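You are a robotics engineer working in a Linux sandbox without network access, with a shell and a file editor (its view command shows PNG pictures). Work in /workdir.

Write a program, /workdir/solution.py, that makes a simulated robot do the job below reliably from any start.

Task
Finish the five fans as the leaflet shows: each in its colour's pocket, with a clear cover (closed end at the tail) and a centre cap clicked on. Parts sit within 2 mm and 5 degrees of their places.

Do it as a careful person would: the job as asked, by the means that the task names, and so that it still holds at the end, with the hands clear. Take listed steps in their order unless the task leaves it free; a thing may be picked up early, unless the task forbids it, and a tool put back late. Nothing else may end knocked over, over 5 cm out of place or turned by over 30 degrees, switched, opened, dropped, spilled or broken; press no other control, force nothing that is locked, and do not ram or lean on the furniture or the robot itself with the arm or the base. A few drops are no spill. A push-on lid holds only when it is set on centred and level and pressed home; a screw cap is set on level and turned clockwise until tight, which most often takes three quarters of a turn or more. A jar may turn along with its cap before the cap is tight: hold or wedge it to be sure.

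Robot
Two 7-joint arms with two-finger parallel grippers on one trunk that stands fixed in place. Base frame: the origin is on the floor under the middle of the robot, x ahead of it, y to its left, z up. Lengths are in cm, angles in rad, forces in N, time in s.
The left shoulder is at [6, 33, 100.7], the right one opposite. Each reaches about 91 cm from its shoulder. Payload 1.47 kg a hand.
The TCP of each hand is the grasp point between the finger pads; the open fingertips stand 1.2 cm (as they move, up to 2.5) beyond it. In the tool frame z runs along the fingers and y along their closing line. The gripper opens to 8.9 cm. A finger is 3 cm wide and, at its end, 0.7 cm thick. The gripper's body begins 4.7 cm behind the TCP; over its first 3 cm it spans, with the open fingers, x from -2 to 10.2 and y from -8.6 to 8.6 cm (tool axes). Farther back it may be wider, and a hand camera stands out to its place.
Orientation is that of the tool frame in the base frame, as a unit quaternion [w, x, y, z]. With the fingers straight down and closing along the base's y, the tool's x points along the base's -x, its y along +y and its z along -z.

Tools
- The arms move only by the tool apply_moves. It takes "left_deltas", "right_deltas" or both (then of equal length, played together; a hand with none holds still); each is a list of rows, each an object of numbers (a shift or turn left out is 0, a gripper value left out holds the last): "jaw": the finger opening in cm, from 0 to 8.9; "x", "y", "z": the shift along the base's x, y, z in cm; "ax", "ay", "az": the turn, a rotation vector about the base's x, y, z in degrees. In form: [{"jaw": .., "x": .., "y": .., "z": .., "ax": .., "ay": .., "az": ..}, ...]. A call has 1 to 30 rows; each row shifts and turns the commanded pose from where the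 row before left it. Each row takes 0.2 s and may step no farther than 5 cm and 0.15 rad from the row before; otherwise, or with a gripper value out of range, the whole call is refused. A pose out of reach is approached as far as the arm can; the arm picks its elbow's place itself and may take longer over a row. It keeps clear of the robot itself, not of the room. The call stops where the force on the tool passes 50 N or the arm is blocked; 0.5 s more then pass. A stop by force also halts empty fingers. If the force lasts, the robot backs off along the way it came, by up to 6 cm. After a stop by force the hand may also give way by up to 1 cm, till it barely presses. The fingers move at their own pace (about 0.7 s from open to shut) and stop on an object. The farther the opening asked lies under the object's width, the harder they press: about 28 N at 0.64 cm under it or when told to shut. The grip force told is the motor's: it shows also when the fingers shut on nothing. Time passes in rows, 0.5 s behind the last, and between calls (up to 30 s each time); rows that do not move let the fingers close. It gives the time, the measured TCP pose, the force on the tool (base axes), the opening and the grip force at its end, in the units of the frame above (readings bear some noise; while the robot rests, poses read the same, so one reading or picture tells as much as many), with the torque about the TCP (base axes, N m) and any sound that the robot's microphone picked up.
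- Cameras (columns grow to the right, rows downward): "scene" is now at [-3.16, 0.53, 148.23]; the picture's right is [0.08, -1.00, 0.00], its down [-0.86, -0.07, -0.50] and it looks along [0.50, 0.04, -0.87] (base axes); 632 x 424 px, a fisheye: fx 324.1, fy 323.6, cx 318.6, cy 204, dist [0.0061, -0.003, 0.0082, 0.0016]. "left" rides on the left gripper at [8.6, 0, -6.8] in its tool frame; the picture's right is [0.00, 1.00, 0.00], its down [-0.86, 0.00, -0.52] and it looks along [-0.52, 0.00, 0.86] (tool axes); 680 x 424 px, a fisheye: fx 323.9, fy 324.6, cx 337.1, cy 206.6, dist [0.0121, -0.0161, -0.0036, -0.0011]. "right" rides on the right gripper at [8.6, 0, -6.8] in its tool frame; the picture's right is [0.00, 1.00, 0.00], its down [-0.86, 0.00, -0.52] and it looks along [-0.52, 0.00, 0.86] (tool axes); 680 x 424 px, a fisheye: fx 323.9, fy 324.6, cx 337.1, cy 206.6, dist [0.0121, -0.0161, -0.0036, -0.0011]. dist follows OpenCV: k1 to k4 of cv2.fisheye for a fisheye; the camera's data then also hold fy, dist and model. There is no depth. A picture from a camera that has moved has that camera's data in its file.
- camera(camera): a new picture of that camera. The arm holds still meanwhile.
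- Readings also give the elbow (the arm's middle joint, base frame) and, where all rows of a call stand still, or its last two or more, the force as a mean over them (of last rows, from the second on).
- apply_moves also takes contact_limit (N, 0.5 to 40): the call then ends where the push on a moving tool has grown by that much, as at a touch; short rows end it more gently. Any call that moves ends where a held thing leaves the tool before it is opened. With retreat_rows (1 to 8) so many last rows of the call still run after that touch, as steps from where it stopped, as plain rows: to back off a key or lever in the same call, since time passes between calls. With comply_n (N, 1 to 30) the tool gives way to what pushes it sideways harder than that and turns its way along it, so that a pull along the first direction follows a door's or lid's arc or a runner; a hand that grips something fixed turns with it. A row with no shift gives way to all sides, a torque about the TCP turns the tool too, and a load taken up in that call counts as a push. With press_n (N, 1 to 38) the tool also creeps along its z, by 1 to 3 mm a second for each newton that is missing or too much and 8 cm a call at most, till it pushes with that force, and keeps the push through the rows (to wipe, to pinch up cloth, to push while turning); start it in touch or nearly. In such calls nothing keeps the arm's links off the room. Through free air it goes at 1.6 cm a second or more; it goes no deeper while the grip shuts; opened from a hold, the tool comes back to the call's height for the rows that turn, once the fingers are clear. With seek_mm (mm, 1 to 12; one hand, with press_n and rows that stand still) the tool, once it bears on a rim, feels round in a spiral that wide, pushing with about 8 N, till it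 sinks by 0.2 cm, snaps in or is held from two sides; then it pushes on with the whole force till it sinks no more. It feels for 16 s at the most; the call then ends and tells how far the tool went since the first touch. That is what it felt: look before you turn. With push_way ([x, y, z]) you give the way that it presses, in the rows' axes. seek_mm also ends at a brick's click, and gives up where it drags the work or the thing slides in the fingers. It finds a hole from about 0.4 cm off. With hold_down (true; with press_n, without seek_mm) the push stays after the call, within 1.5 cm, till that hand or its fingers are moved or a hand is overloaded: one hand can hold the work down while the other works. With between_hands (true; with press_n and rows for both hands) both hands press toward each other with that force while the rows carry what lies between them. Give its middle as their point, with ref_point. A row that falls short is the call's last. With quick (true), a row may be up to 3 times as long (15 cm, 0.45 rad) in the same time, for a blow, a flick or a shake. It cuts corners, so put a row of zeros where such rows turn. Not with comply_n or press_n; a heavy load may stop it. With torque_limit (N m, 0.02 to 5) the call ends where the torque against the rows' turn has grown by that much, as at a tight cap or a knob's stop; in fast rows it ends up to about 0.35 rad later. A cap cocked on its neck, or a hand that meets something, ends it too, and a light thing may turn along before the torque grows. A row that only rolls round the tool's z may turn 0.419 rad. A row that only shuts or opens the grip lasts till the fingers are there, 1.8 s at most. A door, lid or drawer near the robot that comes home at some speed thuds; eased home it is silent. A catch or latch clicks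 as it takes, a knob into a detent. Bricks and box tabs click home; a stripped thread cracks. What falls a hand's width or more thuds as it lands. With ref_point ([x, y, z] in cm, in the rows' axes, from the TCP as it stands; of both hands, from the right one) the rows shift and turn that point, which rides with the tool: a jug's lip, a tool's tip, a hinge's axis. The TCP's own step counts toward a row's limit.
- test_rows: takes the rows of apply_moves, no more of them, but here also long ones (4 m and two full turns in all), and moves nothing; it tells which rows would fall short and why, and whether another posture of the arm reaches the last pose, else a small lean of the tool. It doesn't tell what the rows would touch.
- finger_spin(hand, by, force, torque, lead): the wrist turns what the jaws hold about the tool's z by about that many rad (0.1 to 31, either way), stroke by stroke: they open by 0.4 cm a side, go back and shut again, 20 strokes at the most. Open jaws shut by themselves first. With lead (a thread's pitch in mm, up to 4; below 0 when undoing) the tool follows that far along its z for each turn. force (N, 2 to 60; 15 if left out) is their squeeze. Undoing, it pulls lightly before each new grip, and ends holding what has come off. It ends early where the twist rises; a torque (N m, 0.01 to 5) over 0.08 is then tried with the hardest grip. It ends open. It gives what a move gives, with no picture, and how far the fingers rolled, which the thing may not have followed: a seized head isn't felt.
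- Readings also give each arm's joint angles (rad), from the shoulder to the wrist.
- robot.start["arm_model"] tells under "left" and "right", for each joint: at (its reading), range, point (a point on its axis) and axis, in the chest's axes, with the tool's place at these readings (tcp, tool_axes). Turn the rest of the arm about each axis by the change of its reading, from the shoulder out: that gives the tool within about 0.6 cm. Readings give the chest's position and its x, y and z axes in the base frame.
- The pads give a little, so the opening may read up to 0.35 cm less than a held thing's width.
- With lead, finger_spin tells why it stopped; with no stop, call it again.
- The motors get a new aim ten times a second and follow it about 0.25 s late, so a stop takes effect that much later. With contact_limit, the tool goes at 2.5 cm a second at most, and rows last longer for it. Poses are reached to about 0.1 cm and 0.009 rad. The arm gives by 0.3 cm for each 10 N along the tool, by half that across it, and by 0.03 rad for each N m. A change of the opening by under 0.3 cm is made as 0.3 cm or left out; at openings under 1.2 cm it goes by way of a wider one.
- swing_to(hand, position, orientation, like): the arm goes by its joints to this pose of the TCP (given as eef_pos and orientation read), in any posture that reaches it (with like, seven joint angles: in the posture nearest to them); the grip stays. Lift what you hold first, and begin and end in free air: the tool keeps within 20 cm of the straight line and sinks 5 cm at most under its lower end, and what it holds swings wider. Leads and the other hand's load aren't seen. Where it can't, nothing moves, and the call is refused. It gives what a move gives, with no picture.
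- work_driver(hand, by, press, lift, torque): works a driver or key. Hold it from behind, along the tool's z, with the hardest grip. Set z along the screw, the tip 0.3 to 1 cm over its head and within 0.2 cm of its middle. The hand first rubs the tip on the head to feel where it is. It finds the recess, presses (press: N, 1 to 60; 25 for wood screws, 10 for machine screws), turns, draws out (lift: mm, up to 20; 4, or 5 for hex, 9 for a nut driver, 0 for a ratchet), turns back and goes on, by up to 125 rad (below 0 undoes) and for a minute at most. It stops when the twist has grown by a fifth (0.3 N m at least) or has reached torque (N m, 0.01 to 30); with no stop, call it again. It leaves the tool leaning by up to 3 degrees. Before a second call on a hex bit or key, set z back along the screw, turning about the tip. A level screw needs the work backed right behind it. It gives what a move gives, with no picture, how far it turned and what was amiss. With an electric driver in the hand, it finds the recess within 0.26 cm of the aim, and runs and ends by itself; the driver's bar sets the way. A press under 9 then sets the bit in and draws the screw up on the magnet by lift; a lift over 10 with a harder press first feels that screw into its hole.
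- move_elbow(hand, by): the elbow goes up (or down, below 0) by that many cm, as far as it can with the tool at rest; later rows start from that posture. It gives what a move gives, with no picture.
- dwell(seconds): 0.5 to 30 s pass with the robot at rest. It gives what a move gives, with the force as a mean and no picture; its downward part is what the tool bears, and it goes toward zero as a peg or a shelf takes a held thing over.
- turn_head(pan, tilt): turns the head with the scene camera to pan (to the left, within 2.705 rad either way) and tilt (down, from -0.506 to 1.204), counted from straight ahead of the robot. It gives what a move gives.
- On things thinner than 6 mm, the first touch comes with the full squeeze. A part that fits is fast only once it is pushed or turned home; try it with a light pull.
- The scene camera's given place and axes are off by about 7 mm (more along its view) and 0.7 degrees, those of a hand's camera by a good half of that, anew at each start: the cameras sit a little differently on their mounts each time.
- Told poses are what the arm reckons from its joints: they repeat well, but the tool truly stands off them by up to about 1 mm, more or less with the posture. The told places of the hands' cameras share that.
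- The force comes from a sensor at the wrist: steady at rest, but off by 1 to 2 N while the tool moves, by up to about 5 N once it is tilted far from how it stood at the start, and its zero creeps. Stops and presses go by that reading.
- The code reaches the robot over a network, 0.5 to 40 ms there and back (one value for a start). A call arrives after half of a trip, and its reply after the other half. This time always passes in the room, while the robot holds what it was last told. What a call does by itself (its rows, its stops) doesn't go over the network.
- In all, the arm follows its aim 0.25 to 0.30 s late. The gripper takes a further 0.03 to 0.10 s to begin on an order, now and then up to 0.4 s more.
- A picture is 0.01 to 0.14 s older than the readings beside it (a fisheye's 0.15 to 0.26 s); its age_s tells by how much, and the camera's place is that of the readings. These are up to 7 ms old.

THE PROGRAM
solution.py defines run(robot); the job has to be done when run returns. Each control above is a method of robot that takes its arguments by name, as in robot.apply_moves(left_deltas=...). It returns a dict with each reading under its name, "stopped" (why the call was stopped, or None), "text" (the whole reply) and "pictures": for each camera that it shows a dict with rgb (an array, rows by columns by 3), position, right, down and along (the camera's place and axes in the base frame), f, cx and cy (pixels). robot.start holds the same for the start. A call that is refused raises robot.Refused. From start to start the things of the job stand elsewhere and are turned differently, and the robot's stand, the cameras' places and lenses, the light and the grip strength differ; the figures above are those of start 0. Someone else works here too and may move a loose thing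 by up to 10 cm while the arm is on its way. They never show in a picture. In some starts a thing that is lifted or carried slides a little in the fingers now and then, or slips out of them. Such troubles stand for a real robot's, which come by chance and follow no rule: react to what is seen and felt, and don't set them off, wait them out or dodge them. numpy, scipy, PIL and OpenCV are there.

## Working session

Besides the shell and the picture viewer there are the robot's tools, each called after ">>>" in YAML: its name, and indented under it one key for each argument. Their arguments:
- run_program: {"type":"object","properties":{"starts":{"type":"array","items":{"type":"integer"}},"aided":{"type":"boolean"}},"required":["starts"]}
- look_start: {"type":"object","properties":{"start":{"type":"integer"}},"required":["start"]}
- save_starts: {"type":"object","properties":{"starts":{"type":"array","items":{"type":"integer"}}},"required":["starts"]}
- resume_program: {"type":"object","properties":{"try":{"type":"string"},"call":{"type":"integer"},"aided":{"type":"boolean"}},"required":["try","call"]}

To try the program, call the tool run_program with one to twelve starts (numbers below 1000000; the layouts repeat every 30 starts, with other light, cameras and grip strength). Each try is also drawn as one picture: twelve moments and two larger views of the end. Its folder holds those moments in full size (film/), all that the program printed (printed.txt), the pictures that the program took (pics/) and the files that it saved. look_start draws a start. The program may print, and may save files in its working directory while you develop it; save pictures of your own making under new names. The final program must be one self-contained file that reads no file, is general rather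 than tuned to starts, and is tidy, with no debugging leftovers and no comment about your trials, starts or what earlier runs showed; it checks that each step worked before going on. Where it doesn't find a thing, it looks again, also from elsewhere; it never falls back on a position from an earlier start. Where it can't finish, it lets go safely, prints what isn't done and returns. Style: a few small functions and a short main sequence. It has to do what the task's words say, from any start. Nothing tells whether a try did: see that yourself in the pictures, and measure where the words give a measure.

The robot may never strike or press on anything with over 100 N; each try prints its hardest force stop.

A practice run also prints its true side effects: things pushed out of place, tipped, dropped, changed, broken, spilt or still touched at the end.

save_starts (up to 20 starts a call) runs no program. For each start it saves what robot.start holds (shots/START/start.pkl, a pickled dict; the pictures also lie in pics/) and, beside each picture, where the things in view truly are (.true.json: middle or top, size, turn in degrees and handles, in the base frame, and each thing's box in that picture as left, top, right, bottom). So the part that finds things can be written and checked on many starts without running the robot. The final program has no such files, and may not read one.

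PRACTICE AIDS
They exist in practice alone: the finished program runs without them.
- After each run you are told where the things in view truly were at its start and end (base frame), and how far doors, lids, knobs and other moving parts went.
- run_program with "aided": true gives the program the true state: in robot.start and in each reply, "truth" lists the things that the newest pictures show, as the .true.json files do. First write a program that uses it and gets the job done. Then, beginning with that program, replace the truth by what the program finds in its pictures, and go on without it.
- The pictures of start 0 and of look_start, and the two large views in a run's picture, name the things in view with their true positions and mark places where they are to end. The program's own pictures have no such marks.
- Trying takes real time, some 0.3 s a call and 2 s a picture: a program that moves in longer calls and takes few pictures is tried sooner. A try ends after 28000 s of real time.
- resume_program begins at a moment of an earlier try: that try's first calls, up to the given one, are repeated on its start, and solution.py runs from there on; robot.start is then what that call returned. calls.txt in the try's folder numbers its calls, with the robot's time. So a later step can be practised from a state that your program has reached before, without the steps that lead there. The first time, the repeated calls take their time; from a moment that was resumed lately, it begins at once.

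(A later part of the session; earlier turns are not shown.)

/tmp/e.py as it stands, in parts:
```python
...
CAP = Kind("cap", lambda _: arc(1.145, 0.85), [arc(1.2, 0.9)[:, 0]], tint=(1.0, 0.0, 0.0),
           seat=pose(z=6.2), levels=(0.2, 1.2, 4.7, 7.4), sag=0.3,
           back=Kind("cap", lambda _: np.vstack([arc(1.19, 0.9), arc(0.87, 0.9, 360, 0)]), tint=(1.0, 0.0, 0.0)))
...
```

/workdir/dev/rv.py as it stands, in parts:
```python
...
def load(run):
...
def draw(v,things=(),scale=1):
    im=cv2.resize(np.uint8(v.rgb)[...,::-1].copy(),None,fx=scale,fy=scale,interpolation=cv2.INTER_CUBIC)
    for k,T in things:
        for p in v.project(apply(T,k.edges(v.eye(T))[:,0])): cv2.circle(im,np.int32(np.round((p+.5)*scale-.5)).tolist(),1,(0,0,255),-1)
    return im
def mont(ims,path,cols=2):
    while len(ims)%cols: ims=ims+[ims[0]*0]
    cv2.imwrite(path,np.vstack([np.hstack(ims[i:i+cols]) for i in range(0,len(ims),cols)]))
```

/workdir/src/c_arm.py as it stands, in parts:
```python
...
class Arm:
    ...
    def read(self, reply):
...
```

```bash
cd /workdir; grep -E "found|SETBACK|PLAN|ODD|>>.*stop" runs/027_start79/notes.txt | cut -c1-150 | sed -n '10,75p' | grep -v "PLAN fan"
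```

```text
[80 94] found 0.98 fan [78.05, 47.88, 74.05, 7.54, -0.12, -0.04] true [-0.08, 0.01, -0.05, -0.54]
[80 94] found 0.98 fan [57.36, 35.46, 73.93, 1.65, -0.23, 0.05] true [-0.07, -0.1, 0.07, 0.35]
[80 94] found 0.96 fan [87.87, 36.39, 74.05, 8.0, -0.21, -0.08] true [-0.12, -0.02, -0.05, -0.0]
[80 94] found 0.95 fan [70.81, 26.88, 74.06, -177.89, -0.16, -0.0] true [0.11, 0.04, -0.06, -0.11]
[80 94] found 0.95 fan [59.2, 27.38, 73.92, 16.37, -0.22, 0.06] true [-0.11, -0.06, 0.08, -0.37]
[116 154]    >> swing_to stopped (left hand): the held thing left the tool; the commanded pose is now the measured one []
[116 154] SETBACK the part slipped out of the fingers
[128 167] found 0.96 fan [58.81, 27.07, 74.01, 15.28, -0.03, 0.06] true [-0.08, -0.04, -0.01, -0.28]
[253 336] PLAN cover right [54.29, -28.07, 74.48, 92.87] -> [60.94, 16.95, 77.5, -0.06, 0.0] [-0.12, 0.0, 3.13, -0.0, -20.0, -0.0]
[295 396] PLAN cover right [60.3, -28.08, 74.47, 87.87] -> [60.93, 9.45, 77.5, -0.06, 0.0] [-0.39, 0.0, 2.99, 0.0, -10.0, -0.0]
[333 448] PLAN cover right [66.29, -28.07, 74.48, 90.99] -> [60.92, 1.95, 77.5, -0.06, 0.0] [-0.39, 0.0, 2.99, 0.0, -10.0, -0.0]
[373 505] PLAN cover right [72.32, -28.07, 74.59, 86.07] -> [60.92, -5.55, 77.5, -0.06, 0.0] [-0.39, 0.0, 2.99, 0.0, -10.0, -0.0]
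[424 570] PLAN cover right [91.74, -28.03, 74.05, 76.39] -> [42.31, -14.04, 74.0, -0.06, 0.0] [-0.66, 0.6, 3.01, -42.0, -50.0, -0.0]
[456 615] SETBACK the cover is not where it should be
[467 626] found 1.00 cover [42.45, -13.98, 74.0, 20.26, -0.02, -0.0] true [-0.05, -0.0, 0.0, -0.26]
[476 638] PLAN cover right [42.44, -13.98, 74.01, 20.14] -> [60.91, -13.05, 77.5, -0.06, 0.0] [-0.39, 0.0, 2.99, 0.0, -10.0, -0.0]
[620 818] PLAN cap right [59.05, -48.26, 74.02, -14.91] -> [68.34, 16.94, 81.2, 39.94, 0.0] [-0.26, 0.0, 3.16, 0.0, -30.0, -0.0]
[767 1000] PLAN cap right [60.32, -36.26, 74.4, -34.89] -> [68.33, 9.44, 81.2, 29.94, 0.0] [-0.06, 0.0, 3.11, -0.0, -20.0, -0.0]
[912 1180] PLAN cap right [64.28, -41.47, 74.02, -89.93] -> [68.32, 1.94, 81.2, 19.94, 0.0] [-0.34, 0.0, 2.97, 0.0, -10.0, -0.0]
[1057 1372] found 0.82 cap [98.45, -36.49, 73.69, -0.01, -4.98, -0.0] true [-19.75, -4.21, 1.98]
[1057 1372] PLAN cap right [74.39, -47.22, 74.0, 0.12] -> [68.32, -5.56, 81.2, -0.06, 0.0] [-0.34, 0.0, 2.97, 0.0, -10.0, -0.0]
[1085 1411] SETBACK no hand can fetch the cap at [ 98. -36.]
[1155 1496] found 0.85 cap [98.46, -36.73, 73.7, 0.0, -6.1, 3.56] true [-19.72, -3.82, 2.6]
[1155 1496] SETBACK no hand can fetch the cap at [ 98. -37.]
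[1280 1651] SETBACK no cap is to be seen
[1396 1799] SETBACK no cap is to be seen
[1512 1940] SETBACK no cap is to be seen
[1628 2083] SETBACK no cap is to be seen
[1744 2226] SETBACK no cap is to be seen
[1860 2372] SETBACK no cap is to be seen
[1976 2515] SETBACK no cap is to be seen
[2092 2657] SETBACK no cap is to be seen
[2208 2803] SETBACK no cap is to be seen
[2324 2947] SETBACK no cap is to be seen
```

```bash
cd /workdir && for s in 78 64 65; do echo == $s; grep -B5 -A9 SETBACK runs/027_start$s/notes.txt | grep -v -E "wall|hue" | cut -c1-150; done
```

```text
== 78
[156 211] down -0.00
[158 212] refit 0.92 fan [-0.01, -0.05, -0.01, -0.03, 0.03, -0.0] true [0.06, 0.08, 0.05, 0.09]
[159 213] down 0.01
[160 214] closed 2.68 0.01 -0.06
[166 223]    >> swing_to stopped (left hand): the held thing left the tool; the commanded pose is now the measured one []
[166 223] SETBACK the part slipped out of the fingers
[178 236] found 0.97 fan [42.83, 12.08, 74.03, -1.8, -0.06, -0.01] true [0.07, 0.06, -0.03, -0.2]
[178 236] PLAN fan right [42.83, 12.08, 74.03, -1.8] -> [63.4, -8.08, 75.0, 0.0, 0.0] [-5.72, 0.0, 3.77, 0.0, -10.0, -0.0]
[184 250] refit 0.98 fan [0.13, -0.04, -0.08, -0.2, -0.03, 0.01] true [-0.07, 0.1, 0.05, -0.01]
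[185 254] down 0.07
[187 255] refit 0.92 fan [-0.02, -0.02, -0.01, 0.05, 0.04, 0.01] true [-0.05, 0.12, 0.06, -0.05]
[188 256] down -0.04
[189 256] closed 2.68 0.00 0.04
[196 264] refit 0.98 fan [-0.17, -0.04, -0.23, 0.09, 2.68, 0.02] true [0.12, 0.12, 0.22, -0.21] tilt 2
--
[711 982] ends cover [58.33, -22.27, 74.44, 93.13, -0.06, 0.02] true [-0.03, 0.03, -0.04, -0.13]
[711 982] PLAN cover right [58.33, -22.27, 74.44, 93.13] -> [56.0, 6.92, 77.5, 0.0, 0.0] [-0.39, 0.0, 2.99, 0.0, -10.0, -0.0]
[715 987] refit 0.96 cover [-0.05, -0.06, -0.02, -0.12, -0.06, 0.0] true [0.02, 0.09, -0.02, -0.01]
[716 990] down -0.14
[718 991] refit 0.02 cover [-0.0, -0.11, -0.0, -0.08, 0.0, 0.0] true [0.01, -5.8, -0.02, -4.93]
[718 991] SETBACK the cover is not where it should be
[731 1004] found 1.00 cover [52.36, -24.39, 74.39, 96.68, 0.01, 0.0] true [-0.01, 0.07, 0.01, 0.32]
[731 1004] found 1.00 cover [64.31, -22.04, 74.42, 88.15, -0.0, -0.01] true [0.04, 0.01, -0.02, -0.15]
[731 1004] found 1.00 cover [71.49, -19.91, 74.43, -87.13, 0.03, 0.01] true [-0.12, -0.08, -0.03, 0.13]
[731 1004] found 1.00 cap [62.16, -30.84, 74.4, 0.13, -0.01, -0.02] true [-0.06, 0.04, -0.05]
[740 1017] side 0.95 cover [52.35, -24.42, 74.42, 96.67, -0.11, 0.0] true [0.03, 0.05, -0.02, 0.33]
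[740 1017] refit 0.96 cover [0.0, -0.0, 0.02, -0.01, -0.1, -0.01] true [0.03, 0.05, -0.05, 0.34]
[740 1017] ends cover [52.36, -24.42, 74.45, 96.66, -0.21, -0.01] true [0.03, 0.05, -0.05, 0.34]
== 64
[436 637] refit 0.89 cap [0.15, -0.07, 0.01, 0.0, 0.0, -0.0] true [-0.06, 0.02, -0.07]
[437 639] down 0.02
[439 640] refit 0.70 cap [-0.04, 0.01, 0.0, 0.0, 0.0, 0.0] true [-0.02, 0.01, -0.07]
[440 640] down 0.05
[441 642] closed 1.48 -0.02 -0.05
[441 642] SETBACK the fingers did not close on the cap
[455 658] found 1.00 cap [40.67, -35.55, 74.01, 0.14, 0.01, 0.01] true [0.03, -0.15, -0.06]
[455 658] PLAN cap left [40.67, -35.55, 74.01, -59.86] -> [63.21, 17.07, 81.19, -14.86, 0.0] [-0.06, 0.0, 3.11, -0.0, -20.0, -0.0]
[461 668] refit 0.86 cap [0.14, -0.04, 0.01, 0.0, 0.0, -0.0] true [0.01, -0.0, -0.07]
[462 670] down 0.00
[464 672] refit 0.81 cap [-0.01, -0.02, 0.0, 0.0, 0.0, 0.0] true [0.02, 0.02, -0.07]
[465 672] down -0.09
[466 674] closed 2.40 -0.03 0.09
[473 682] refit 0.98 fan [0.11, -0.17, -0.03, 0.0, 0.0, 0.0] true [0.08, 0.0, 0.04, -0.14]
[476 687] lower [0, 0] 0.13 [0.17, 0.01, 0.25, 0.26, 0.03, 0.1]
== 65
[172 245] fan at [-0.06, 0.13, -0.21, 1.04, 1.45, 0.16]
[176 249] refit 0.94 fan [-0.0, 0.09, -0.09, 0.77, 0.04, 0.03] true [0.11, -0.11, 0.09, -0.66]
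[176 249] PLACED fan 0
[176 249] PLAN fan left [86.65, 55.48, 74.02, 20.98] -> [68.29, -8.16, 74.99, -0.11, 0.0] [-6.01, 0.0, 3.91, -0.0, -20.0, -0.0]
[181 253] refit 0.16 fan [-0.0, -0.43, 0.01, 1.63, 0.0, -0.0] true [7.51, -0.41, -0.02, -1.61]
[181 253] SETBACK the fan is not where it should be
[193 266] found 0.99 fan [93.82, 57.61, 73.97, 20.74, -0.09, 0.03] true [0.06, -0.05, 0.03, 0.26]
[193 266] PLAN fan left [93.82, 57.61, 74.0, 20.74] -> [70.08, 38.84, 74.0, -0.11, 0.0] [-6.25, 0.0, 3.92, -0.0, -40.0, -0.0]
[197 275] refit 0.91 fan [0.04, -0.03, -0.04, 0.11, 0.03, 0.01] true [0.02, -0.03, 0.04, 0.15]
[198 279] down 0.02
[200 280] refit 0.95 fan [0.01, -0.02, -0.02, -0.02, 0.01, 0.01] true [0.01, -0.0, 0.07, 0.17]
[201 281] down 0.03
[202 282] closed 2.69 -0.04 -0.04
[209 297] PLAN fan left [70.08, 38.84, 74.0, -0.11] -> [68.29, -8.16, 74.99, -0.11, 0.0] [-5.72, 0.0, 3.77, 0.0, -10.0, -0.0]
```

```bash
cd /workdir && grep -E "found|PLACED|tray" runs/027_start78/notes.txt | cut -c1-120 | head -32; grep -A3 -B6 "\[456 615\] SETBACK" runs/027_start79/notes.txt | cut -c1-150; grep -E "closed" runs/027_start79/notes.txt | tail -6; sed -n '/\[424 570\] PLAN/,/\[456/p' runs/027_start79/notes.txt | cut -c1-150 | head -8; cat > /tmp/v1.py <<'E'
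exec(open('dev/rv.py').read())
V,F=load('027_start64'); ims=[draw(V[c],[(CAP,[T for cc,tag,k,T,g in F if cc==c][0])]) for c in (436,439,461,464)]
mont(ims,'v/u4.png')
E
python3 /tmp/v1.py
```

```text
[43 48] tray [58.47, -24.46, 73.97, 2.12, -0.0, 0.01] 0.99
[62 70] found 1.00 cover [58.33, -22.31, 74.4, 93.3, -0.06, 0.02] true [0.02, 0.03, -0.0, -0.3]
[62 70] found 1.00 cover [46.34, -22.72, 74.43, 95.13, -0.15, 0.0] true [0.03, 0.04, -0.03, -0.13]
[62 70] found 1.00 cover [64.33, -22.17, 74.42, -91.97, 0.11, 0.01] true [-0.17, -0.04, -0.02, 179.97]
[62 70] found 0.96 cover [52.32, -22.51, 74.4, 90.26, -0.19, -0.01] true [0.01, 0.02, -0.0, -0.26]
[62 70] found 1.00 cap [61.94, -43.39, 74.0, 0.05, 0.01, -0.0] true [-0.04, 0.09, -0.05]
[62 70] found 1.00 cap [67.91, -42.35, 74.04, 0.12, 0.03, -0.03] true [-0.11, 0.06, -0.09]
[62 70] found 1.00 cap [29.94, -25.54, 73.93, 0.09, 0.04, -0.0] true [-0.04, 0.04, 0.02]
[62 70] found 1.00 cap [62.17, -30.9, 74.37, 0.06, 0.03, 0.01] true [-0.07, 0.1, -0.02]
[62 70] found 1.00 cap [57.3, -35.03, 73.98, 0.14, 0.0, -0.01] true [-0.1, 0.03, -0.03]
[82 98] found 0.96 fan [53.43, 41.03, 74.0, -6.38, -0.1, -0.06] true [0.03, -0.0, -0.0, -0.62]
[82 98] found 0.95 fan [70.27, 54.43, 73.95, 172.65, -0.05, 0.03] true [-0.06, -0.06, 0.05, 0.35]
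[82 98] found 0.90 fan [56.98, 32.44, 74.03, -2.98, -0.06, 0.03] true [0.01, 0.01, -0.03, -0.02]
[82 98] found 0.89 fan [76.98, 42.53, 73.98, -1.73, -0.14, -0.05] true [0.11, 0.01, 0.02, -0.27]
[82 98] found 0.89 fan [79.22, 29.3, 74.01, -14.18, -0.14, -0.01] true [0.03, 0.08, -0.01, 0.18]
[109 146] PLACED fan 3
[130 172] PLACED fan 1
[178 236] found 0.97 fan [42.83, 12.08, 74.03, -1.8, -0.06, -0.01] true [0.07, 0.06, -0.03, -0.2]
[203 292] PLACED fan 4
[228 325] PLACED fan 0
[252 354] PLACED fan 2
[313 427] found 1.00 cover [46.33, -22.73, 74.45, 95.15, -0.14, 0.01] true [0.03, 0.03, -0.05, -0.15]
[373 513] found 1.00 cover [46.34, -22.73, 74.44, 95.21, -0.14, 0.0] true [0.04, 0.03, -0.04, -0.21]
[413 569] PLACED cover 0
[583 804] PLACED cover 1
[731 1004] found 1.00 cover [52.36, -24.39, 74.39, 96.68, 0.01, 0.0] true [-0.01, 0.07, 0.01, 0.32]
[731 1004] found 1.00 cover [64.31, -22.04, 74.42, 88.15, -0.0, -0.01] true [0.04, 0.01, -0.02, -0.15]
[731 1004] found 1.00 cover [71.49, -19.91, 74.43, -87.13, 0.03, 0.01] true [-0.12, -0.08, -0.03, 0.13]
[731 1004] found 1.00 cap [62.16, -30.84, 74.4, 0.13, -0.01, -0.02] true [-0.06, 0.04, -0.05]
[765 1051] PLACED cover 2
[801 1098] PLACED cover 3
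[873 1186] PLACED cover 4
[431 578] refit 0.94 cover [-0.02, 0.0, 0.04, -0.29, -0.01, 0.0] true [0.06, -0.01, -0.07, -0.72]
[432 579] down -0.03
[433 580] closed 3.55 -0.04 0.03
[438 588]    >> unlike [-0.91, 0.95, 0.91, 2.14, -0.16, -0.24, -0.91] [-0.92, 0.97, 0.98, 2.14, 0.11, -0.23, -1.17]
[447 601] by way of home [1.22, 0.41, -0.21, 2.82, 0.92, -0.85, 0.15]
[456 615] refit 0.45 cover [0.17, -0.09, -0.01, 9.2, 0.04, 0.0] true [-0.06, 0.13, 0.01, 10.86]
[456 615] SETBACK the cover is not where it should be
[467 626] found 1.00 cover [42.45, -13.98, 74.0, 20.26, -0.02, -0.0] true [-0.05, -0.0, 0.0, -0.26]
[476 638] side 0.99 cover [42.44, -13.99, 73.99, 20.1, 0.01, -0.06] true [-0.04, 0.0, 0.01, -0.1]
[476 638] refit 1.00 cover [-0.0, 0.01, 0.02, 0.04, -0.09, -0.06] true [-0.04, -0.0, -0.01, -0.14]
[433 580] closed 3.55 -0.04 0.03
[485 646] closed 3.25 -0.03 -0.04
[629 831] closed 2.36 0.06 -0.00
[776 1013] closed 2.36 -0.04 -0.00
[921 1196] closed 2.40 0.04 0.10
[1066 1382] closed 2.40 -0.04 0.00
[424 570] PLAN cover right [91.74, -28.03, 74.05, 76.39] -> [42.31, -14.04, 74.0, -0.06, 0.0] [-0.66, 0.6, 3.01, -42.0, -50.0, -0.0]
[428 575] refit 0.86 cover [-0.09, -0.06, -0.02, 0.62, -0.0, 0.0] true [0.04, -0.01, -0.03, -1.01]
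[429 577] down 0.04
[431 578] refit 0.94 cover [-0.02, 0.0, 0.04, -0.29, -0.01, 0.0] true [0.06, -0.01, -0.07, -0.72]
[432 579] down -0.03
[433 580] closed 3.55 -0.04 0.03
[438 588]    >> unlike [-0.91, 0.95, 0.91, 2.14, -0.16, -0.24, -0.91] [-0.92, 0.97, 0.98, 2.14, 0.11, -0.23, -1.17]
[447 601] by way of home [1.22, 0.41, -0.21, 2.82, 0.92, -0.85, 0.15]
```

View /workdir/v/u4.png

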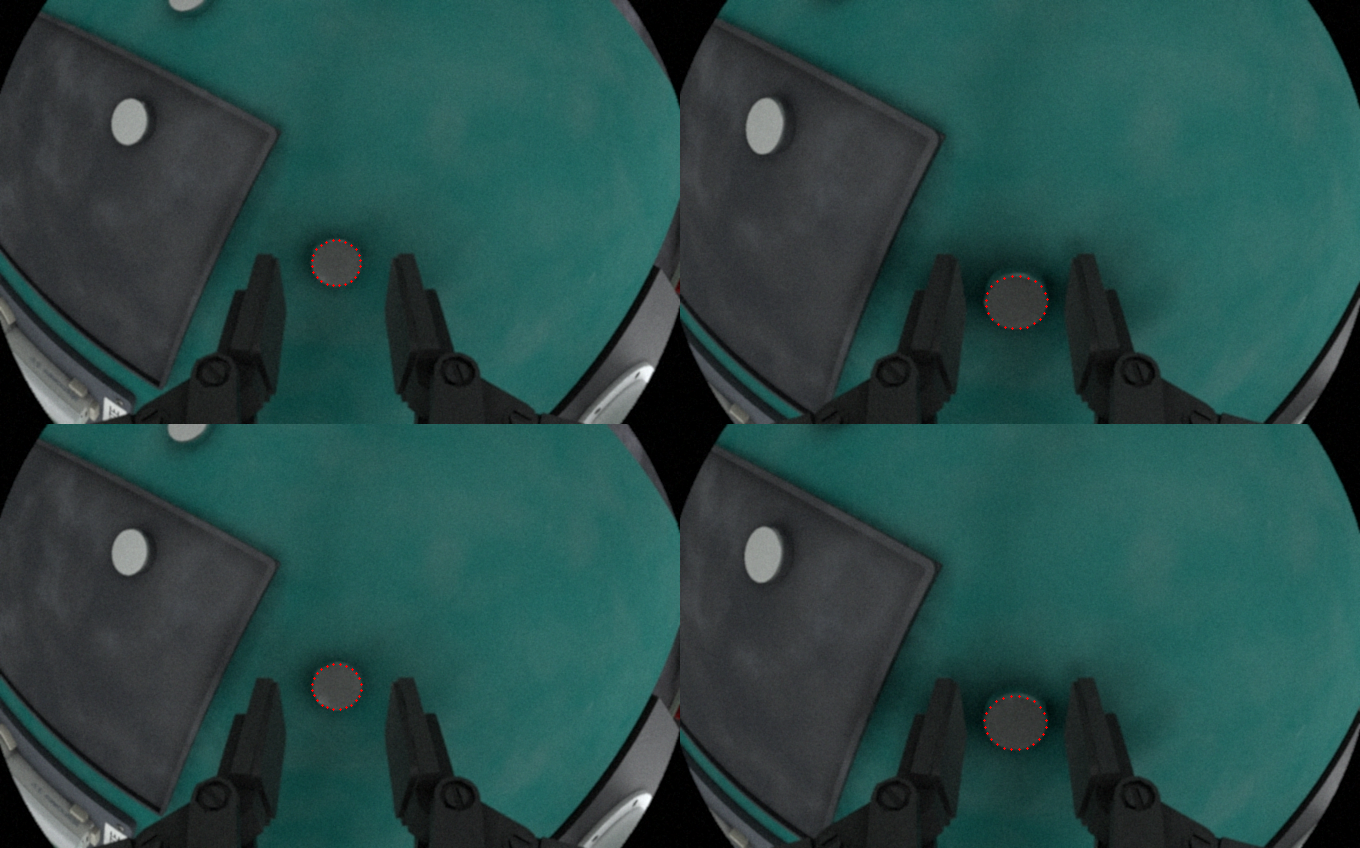

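```bash
cd /workdir && ls && cat build.sh && wc -l src/* && cat src/a_geo.py src/b_vision.py
```

```text
build.sh
dev
pics
runs
shots
solution.py
src
start0
v
#!/bin/bash
cd /workdir
if [ "$1" = final ]; then cat src/[a-y]_*.py | grep -v '#D$' > solution.py; else cat src/*.py > solution.py; fi
python3 -c "import ast;ast.parse(open('solution.py').read())" && wc -l solution.py
  190 src/a_geo.py
  136 src/b_vision.py
  280 src/c_arm.py
  215 src/d_look.py
  138 src/e_plan.py
  273 src/f_skill.py
   47 src/z_debug.py
 1279 total
"""Finish five hand fans: seat each in its colour's pocket, then click on its cover and its cap.

Poses are 4 x 4 matrices in the base frame; lengths are in cm, angles in degrees. A part's own frame
lies on its underside: a fan's under the head with x from tail to head, a cover's in the middle with
x toward the open end. The fixture's frame lies on the plate, under the middle pocket's head.
"""
from dataclasses import dataclass
from functools import lru_cache
from itertools import product

import cv2
import numpy as np
from numpy.linalg import inv, norm
from scipy.ndimage import gaussian_filter, gaussian_filter1d, maximum_filter
from scipy.spatial.transform import Rotation


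class Setback(Exception):
    """A step did not go as planned."""


# ---------------------------------------------------------------- geometry

def frame_of(rotation, position):
    return np.block([[rotation, np.reshape(position, (3, 1))], [np.array([0.0, 0.0, 0.0, 1.0])]])


def pose(x=0.0, y=0.0, z=0.0, yaw=0.0, pitch=0.0, roll=0.0):
    frame = np.eye(4)
    frame[:3, :3] = Rotation.from_euler("ZYX", [yaw, pitch, roll], degrees=True).as_matrix()
    frame[:3, 3] = x, y, z
    return frame


def offset(origin, frame):
    """The x, y, z, yaw, pitch and roll of a frame as seen from another."""
    local = inv(origin) @ frame
    return np.r_[local[:3, 3], Rotation.from_matrix(local[:3, :3]).as_euler("ZYX", degrees=True)]


def apply(frame, points):
    return points @ np.swapaxes(frame[..., :3, :3], -1, -2) + frame[..., None, :3, 3]


def bearing(vector):
    return np.degrees(np.arctan2(vector[1], vector[0]))


def apart(a, b):
    return norm(a[:2, 3] - b[:2, 3])


def line(start, end, z, step=0.6):
    """Edge pieces, each a pair of close points; seen from above the bright side is on their left."""
    start, end = np.r_[start, z], np.r_[end, z]
    count = max(1, round(norm(end - start) / step))
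    return start + (end - start) * ((np.arange(count)[:, None] + [0.5, 0.51]) / count)[..., None]


def arc(radius, z, start=0, end=360, count=24):
    angle = np.radians(start + (end - start) * (np.arange(count)[:, None] + [0.5, 0.51]) / count)
    return np.stack([radius * np.cos(angle), radius * np.sin(angle), np.full_like(angle, z)], -1)


def box(x0, x1, y0, y1, z, step=0.6):
    """A rectangle's edges; z is one height, or those of the sides at y0, x1, y1 and x0."""
    corners = [(x0, y0), (x1, y0), (x1, y1), (x0, y1), (x0, y0)]
    return np.vstack([line(a, b, h, step) for a, b, h in zip(corners, corners[1:], np.broadcast_to(z, 4))])


def slab(x0, x1, y0, y1, z):
    return np.array([(x0, y0, z), (x1, y0, z), (x1, y1, z), (x0, y1, z)])


# ---------------------------------------------------------------- the things of the job

TABLE = 74.0
PLATE = TABLE + 1.0
POCKETS = [pose(y=7.5 * n) for n in (2, 1, 0, -1, -2)]
GUIDE_BLOCKS = [(-11.4, -10.0, 1.59, 2.1), (-11.4, -10.0, -2.1, -1.59), (-12.69, -12.25, -1.0, 1.0)]
GUIDE_ARCS = [np.vstack([arc(3.1, 0.875, a - 20, a + 20, 4), arc(2.635, 0.875, a + 20, a - 20, 4)])
              for a in (0, 110, -110)]
POCKET_EDGES = np.vstack([box(-15.3, -13.2, -2.8, 2.8, 0.0), *GUIDE_ARCS,
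                          *(box(*block, 0.875) for block in GUIDE_BLOCKS)])
HEAD_EDGES = np.vstack([arc(2.57, 6.05, -120, 120), arc(2.11, 6.05, 360, 0), arc(1.145, 6.2, count=16)])
FAN_EDGES = np.vstack([HEAD_EDGES, box(-11.97, -3.0, -1.35, 1.35, 3.3)[np.r_[0:15, 19:38]]])
HANDLE_INSIDE = box(-11.82, -3.0, -1.19, 1.19, 3.3)[np.r_[0:15, 19:38], ::-1]


def cover_edges(eye):
    """A wall that faces the eye shows down to its foot, a grazed one blurs; the open end has no wall."""
    edges = [line((4.78, -1.1), (4.78, 1.1), 1.08, 0.25),
             line((-4.81, 1.1), (-4.81, -1.1), 0.0 if eye[0] < -4.8 else 1.12, 0.25)]
    for side in (1, -1):
        slant = (side * eye[1] - 1.6) / abs(eye[2])
        if not 0.12 < slant < 0.4:
            y, z = (1.55, 1.0) if slant < 0.4 else (1.6, 0.0)
            edges.append(line((side * 4.5, side * y), (-side * 4.5, side * y), z, 0.75))
    return np.vstack(edges)


def cover_outline(eye):
    """Those edges of a cover that look the same whichever way round it lies."""
    edges = cover_edges(eye)
    return edges[~((np.abs(edges[:, 0, 0]) > 4.7) & (edges[:, 0, 0] * eye[0] > 4.8 ** 2))]


def trough_edges(eye):
    """A cover on its back: a wall shows down to its foot if it faces the eye, else up to its rim."""
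    edges = [line((4.8, -1.1), (4.8, 1.1), 0.1, 0.25),
             line((-4.8, 1.1), (-4.8, -1.1), 0.1 if eye[0] < -4.8 else 1.2, 0.25)]
    for side in (1, -1):
        y, z = (1.55, 0.2) if side * eye[1] > 1.6 + 0.1 * eye[2] else (1.6, 1.2)
        edges.append(line((side * 4.5, side * y), (-side * 4.5, side * y), z, 0.75))
    return np.vstack(edges)


def tray_edges(eye):
    facing = [eye[1] < -9.2, eye[0] > 15.5, eye[1] > 9.2, eye[0] < -15.5]
    return box(-15.5, 15.5, -9.2, 9.2, np.where(facing, 0.0, 0.9), 1.0)[:, ::-1]


def leaflet_edges(_):
    foot = line((-9.65, 21), (-9.65, -21), 0.0, 1.5)
    left, right = (line((-9.65, y), (-7.0, y), 0.0, 0.3) for y in (21, -21))
    sides = np.vstack([left[:, ::-1], right])
    sides[..., 2] = (sides[..., 0] + 9.65) / 0.364
    return np.vstack([foot, sides])


@dataclass(eq=False)
class Kind:
    name: str
    edges: object                   # its visible edges, given the eye's place in its own frame
    tops: list = ()                 # its solid shape, as flat polygons
    tint: tuple = (0.3, 0.4, 0.3)   # the mix of red, green and blue in which it stands out
    seat: np.ndarray = None         # its finished place in a fan's frame
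    levels: tuple = ()              # the heights above the table at which it may lie
    sag: float = 0.0                # how much lower it may come to hang if it slides in the fingers
    back: "Kind" = None             # how it looks when it lies on its back


FIXTURE = Kind("fixture", lambda _: np.vstack([apply(pocket, POCKET_EDGES) for pocket in POCKETS]),
               [slab(-15.6, 4.0, -19.3, 19.3, 0.0)]
               + [apply(pocket, top) for pocket in POCKETS
                  for top in [slab(*block, 0.9) for block in GUIDE_BLOCKS] + [a[:, 0] for a in GUIDE_ARCS]])
TRAY = Kind("tray", tray_edges,
            [slab(-15.5, 15.5, -9.2, 9.2, 0.4)] + [slab(s * 15.2, s * 15.5, -9.2, 9.2, 0.9) for s in (-1, 1)]
            + [slab(-15.5, 15.5, s * 8.9, s * 9.2, 0.9) for s in (-1, 1)], tint=(-1.0, 1.0, 0.3))
LEAFLET = Kind("leaflet", leaflet_edges,
               [slab(-9.65 + 0.364 * z, 9.65 - 0.364 * z, -21, 21, z + 1.0) for z in range(0, 26)])
NEIGHBOUR = Kind("next workplace", None, [slab(-25, 35, 56.5, 90, 2.0), slab(14, 35, 68, 90, 26.0)])
FAN = Kind("fan", lambda _: np.vstack([FAN_EDGES, HANDLE_INSIDE]),
           [arc(2.6, 6.1)[:, 0], arc(0.7, 6.8)[:, 0], slab(-12.0, 0.0, -1.35, 1.35, 3.3)],
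           seat=pose(), levels=(0.2, 1.4), sag=3.0)
COVER = Kind("cover", cover_edges, [slab(-4.8, 4.8, -1.6, 1.6, 1.2)],
             seat=pose(x=-7.4, z=2.5), levels=(0.2, 1.4, 4.1), sag=1.0, back=Kind("cover", trough_edges))
CAP = Kind("cap", lambda _: arc(1.145, 0.85), [arc(1.2, 0.9)[:, 0]], tint=(1.0, 0.0, 0.0),
           seat=pose(z=6.2), levels=(0.2, 1.2, 4.7, 7.4), sag=0.3,
           back=Kind("cap", lambda _: np.vstack([arc(1.19, 0.9), arc(0.87, 0.9, 360, 0)]), tint=(1.0, 0.0, 0.0)))
FAN_HEAD = Kind("fan", lambda _: HEAD_EDGES)
COVER_OUTLINE = Kind("cover", cover_outline)


# ---------------------------------------------------------------- the hand's shape, in the tool frame

TIP = 2.55      # how far the gripping fingertips stand beyond the TCP
DOWNWARD = pose(roll=180)
CAMERA = pose(8.6, 0.0, -6.8)


def fingers(jaw):
    """The corners of the tip, the shaft and the linkage of both fingers."""
    tip, inner = np.interp(jaw, [0.0, 3.2, 5.2, 7.0, 8.9], [2.5, TIP, 2.3, 1.9, 1.3]), jaw / 2
    across = np.linspace(-1.5, 1.5, 7)
    parts = [list(product(across, (inner, inner + 0.7), (tip, tip - 1.1))),
             list(product(across, (inner, inner + 1.3), (tip - 1.1, tip - 2.6, tip - 4.2))),
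             list(product((-1.5, 1.5), (inner, inner + 1.3), (tip - 4.2, tip - 6.0)))
             + list(product((-0.7, 0.7), [5.3 + 0.39 * jaw], [-3.7 - 0.3 * jaw, -7.0]))]
    return [np.array(part) * (1, side, 1) for part in parts for side in (1, -1)]


def hand_points(jaw):
    """Points on the fingers, the gripper's body, the camera and the wrist."""
    body = [product((-2.4, 0, 2.4), np.linspace(-5.2, 5.2, 7), (-4.5, -7.5)),
            product((-3.8, 0, 3.8), (-4.8, 0, 4.8), (-11, -15, -19, -23, -27)),
            product((7.3, 9.0, 10.8), (-1.6, 0, 1.6), (-6.5, -8.5)),
            product([-5.7], (-2, 0, 2), (-8.2, -12)),
            product((-9, -13), (-6, 0, 6), (-20, -25, -30))]
    return np.vstack(fingers(jaw) + [list(points) for points in body])


# ---------------------------------------------------------------- vision

class View:
    """A fisheye picture and its camera; what the fingers hide is masked out."""

    def __init__(self, picture, mount=np.eye(4), tool=None, jaw=0.0):
        axes = np.transpose([picture["right"], picture["down"], picture["along"]])
        self.told = frame_of(Rotation.from_matrix(axes).as_matrix(), picture["position"])
        self.frame = self.told @ mount
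        self.rgb = np.float32(picture["rgb"])
        self.focal, self.centre = np.array([picture["f"], picture["fy"]]), np.array([picture["cx"], picture["cy"]])
        self.lens = [*picture["dist"][::-1], 1.0]
        self.free = np.zeros(self.rgb.shape[:2], np.float32)
        cv2.circle(self.free, np.int32(self.centre).tolist(), 315, 1, -1)
        if tool is not None:
            self.free[385:] = 0
            for corners in fingers(jaw):
                cv2.fillConvexPoly(self.free, cv2.convexHull(np.int32(self.project(apply(tool, corners)))), 0)
        self.free = cv2.erode(self.free, np.ones((9, 9)), borderValue=0)

    def pixels(self, local):
        radius = norm(local[..., :2], axis=-1, keepdims=True) + 1e-9
        angle = np.minimum(np.arctan2(radius, local[..., 2:]), 1.3)
        return local[..., :2] / radius * angle * np.polyval(self.lens, angle ** 2) * self.focal + self.centre

    def project(self, points):
        return self.pixels(apply(inv(self.frame), points))

    def eye(self, frame):
        return (inv(frame) @ self.frame)[:3, 3]


def sample(image, pixels):
    return cv2.remap(image, np.float32(pixels), None, cv2.INTER_CUBIC)


def find_edges(view, grey, pieces, reach):
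    """Look to both sides of each edge piece (camera frame) for the true edge, within reach pixels."""
    ends = view.pixels(pieces)
    along = (ends[:, 1] - ends[:, 0]) / (norm(ends[:, 1] - ends[:, 0], axis=1, keepdims=True) + 1e-12)
    outward = along[:, ::-1] * (-1, 1)
    steps = np.arange(-reach - 1.5, reach + 1.6, 0.25)
    across = ends[:, :1] + steps[:, None] * outward[:, None]
    profile = np.mean([sample(grey, across + side * along[:, None]) for side in (-1, 0, 1)], 0)
    fall = -4 * gaussian_filter1d(profile, 2.5, order=1, mode="nearest")
    peak = 6 + np.argmax((fall * np.exp(-0.5 * (steps / reach) ** 2))[:, 6:-6], 1)
    rows = np.arange(len(peak))
    for _ in range(4):
        peak = np.clip(peak + np.sign(fall[rows, peak + 1] - fall[rows, peak - 1]).astype(int), 1, len(steps) - 2)
    before, top, after = (fall[rows, peak + k] for k in (-1, 0, 1))
    shift = steps[peak] + 0.25 * np.clip(0.5 * (before - after) / np.minimum(before - 2 * top + after, -1e-6), -1, 1)
    visible = sample(view.free, ends[:, :1])[:, 0] > 0.5
    found = visible & (top > 0.025 * (np.abs(profile[rows, peak]) + 30)) & (np.abs(shift) < reach)
    return ends[:, 0] + shift[:, None] * outward, outward, found, visible


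def align(views, kind, placed, spread, reaches):
    """Find the parameters for which a thing's edges match the pictures.

    placed(parameters) gives the thing's pose in each camera's frame; spread says how far each
    parameter may be from zero. Returns the parameters and the share of visible edges that match.
    """
    spread = np.array(spread, float)
    guess, greys = np.zeros(len(spread)), [view.rgb @ np.float32(kind.tint) for view in views]
    for reach in reaches:
        frames = placed(guess)
        shapes = [kind.edges(inv(frame)[:3, 3]) for frame in frames]
        edges = [find_edges(*seen, apply(frame, shape), reach) for *seen, frame, shape in zip(views, greys, frames, shapes)]
        target, outward, found, visible = (np.concatenate(column) for column in zip(*edges))

        def misses(parameters):
            at = [view.pixels(apply(frame, shape[:, 0])) for view, frame, shape in zip(views, placed(parameters), shapes)]
            return np.sum((np.vstack(at) - target) * outward, 1)[found]

        miss = misses(guess)
        slope = np.transpose([misses(guess + 1e-3 * step) - miss for step in np.diag(spread)]) / 1e-3
        change = np.zeros(len(spread))
        for scale in np.geomspace(reach, max(0.4, reach / 5), 6):
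            weighted = slope.T / (1 + ((miss + slope @ change) / scale) ** 2) / max(1.0, scale) ** 2
            change = -np.linalg.solve(weighted @ slope + np.eye(len(spread)), weighted @ miss + guess / spread)
        guess = guess + change * spread
    return guess, np.clip(2 - np.abs(miss + slope @ change), 0, 1).sum() / max(visible.sum(), 0.25 * len(shapes[0]))


LYING = (1.0, 1.0, 0.3, 8.0, 0.3, 0.3)
PROPPED = (1.0, 1.0, 0.5, 8.0, 6.0, 6.0)


def fit(views, kind, guess, spread=LYING, reaches=(8, 5, 3, 2, 2)):
    """Refine a thing's pose from pictures; returns the pose and how well it matches, from 0 to 1."""
    seen_from = [inv(view.frame) @ guess for view in views]
    change, match = align(views, kind, lambda p: seen_from @ pose(*p), spread, reaches)
    return guess @ pose(*change), match


def slopes(views, kind, grid):
    """The direction of rising brightness at each point of a level grid, averaged over the views."""
    total, count = 0.0, 0.01
    for view in views:
        pixels = view.project(grid)
        grey = np.log(np.maximum(sample(cv2.blur(view.rgb @ np.float32(kind.tint), (2, 2)), pixels + 0.5), 0) + 20)
        free = cv2.erode(np.float32(sample(view.free, pixels) > 0.5), np.ones((3, 3)))
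        rise = np.array([gaussian_filter(grey, 0.8, order) for order in ((1, 0), (0, 1))])
        total, count = total + free * rise / (norm(rise, axis=0) + 0.06), count + free
    return np.float32(total / np.maximum(count, 1.0))


def sweep(views, kind, area, z, yaws, cell=0.25):
    """Likely poses of a thing that lies at height z within area (x0, x1, y0, y1), the best first."""
    shape = FAN_EDGES if kind is FAN else kind.edges((0.0, 0.0, 100.0))
    rim = int(norm(shape[:, 0, :2], axis=1).max() / cell) + 2
    xs, ys = (np.arange(low - rim * cell, high + rim * cell, cell) for low, high in (area[:2], area[2:]))
    heights = np.round(shape[:, 0, 2] * 2) / 2
    maps = {h: slopes(views, kind, np.stack(np.meshgrid(xs, ys, z + h, indexing="ij"), -1)[:, :, 0]) for h in set(heights)}
    rows, columns = len(xs) - 2 * rim, len(ys) - 2 * rim
    scores = np.zeros((len(yaws), rows, columns), np.float32)
    for score, yaw in zip(scores, yaws):
        for (start, end), h in zip(apply(pose(yaw=yaw), shape), heights):
            (i, j), (dx, dy) = np.int32(np.round(start[:2] / cell)) + rim, (end - start)[:2] / norm(end - start)
            rise = maps[h][:, i:i + rows, j:j + columns]
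            score += float(dx) * rise[1] - float(dy) * rise[0]
    peaks = np.argwhere((scores == maximum_filter(scores, 9, mode=("wrap", "nearest", "nearest"))) & (scores > 0))
    peaks = peaks[np.argsort(-scores[tuple(peaks.T)])]
    return [pose(xs[i + rim], ys[j + rim], z, yaws[k]) for k, i, j in peaks[:200]]


def colour(views, points):
    """The hue of the surface at these points, as log ratios of red and blue to green."""
    shades = []
    for view in views:
        pixels = view.project(points)[None]
        shades += list(sample(view.rgb, pixels)[sample(view.free, pixels) > 0.5])
    shades = np.log(np.maximum(shades, 1.0))
    return np.median(shades[:, [0, 2]] - shades[:, [1]], 0)
```

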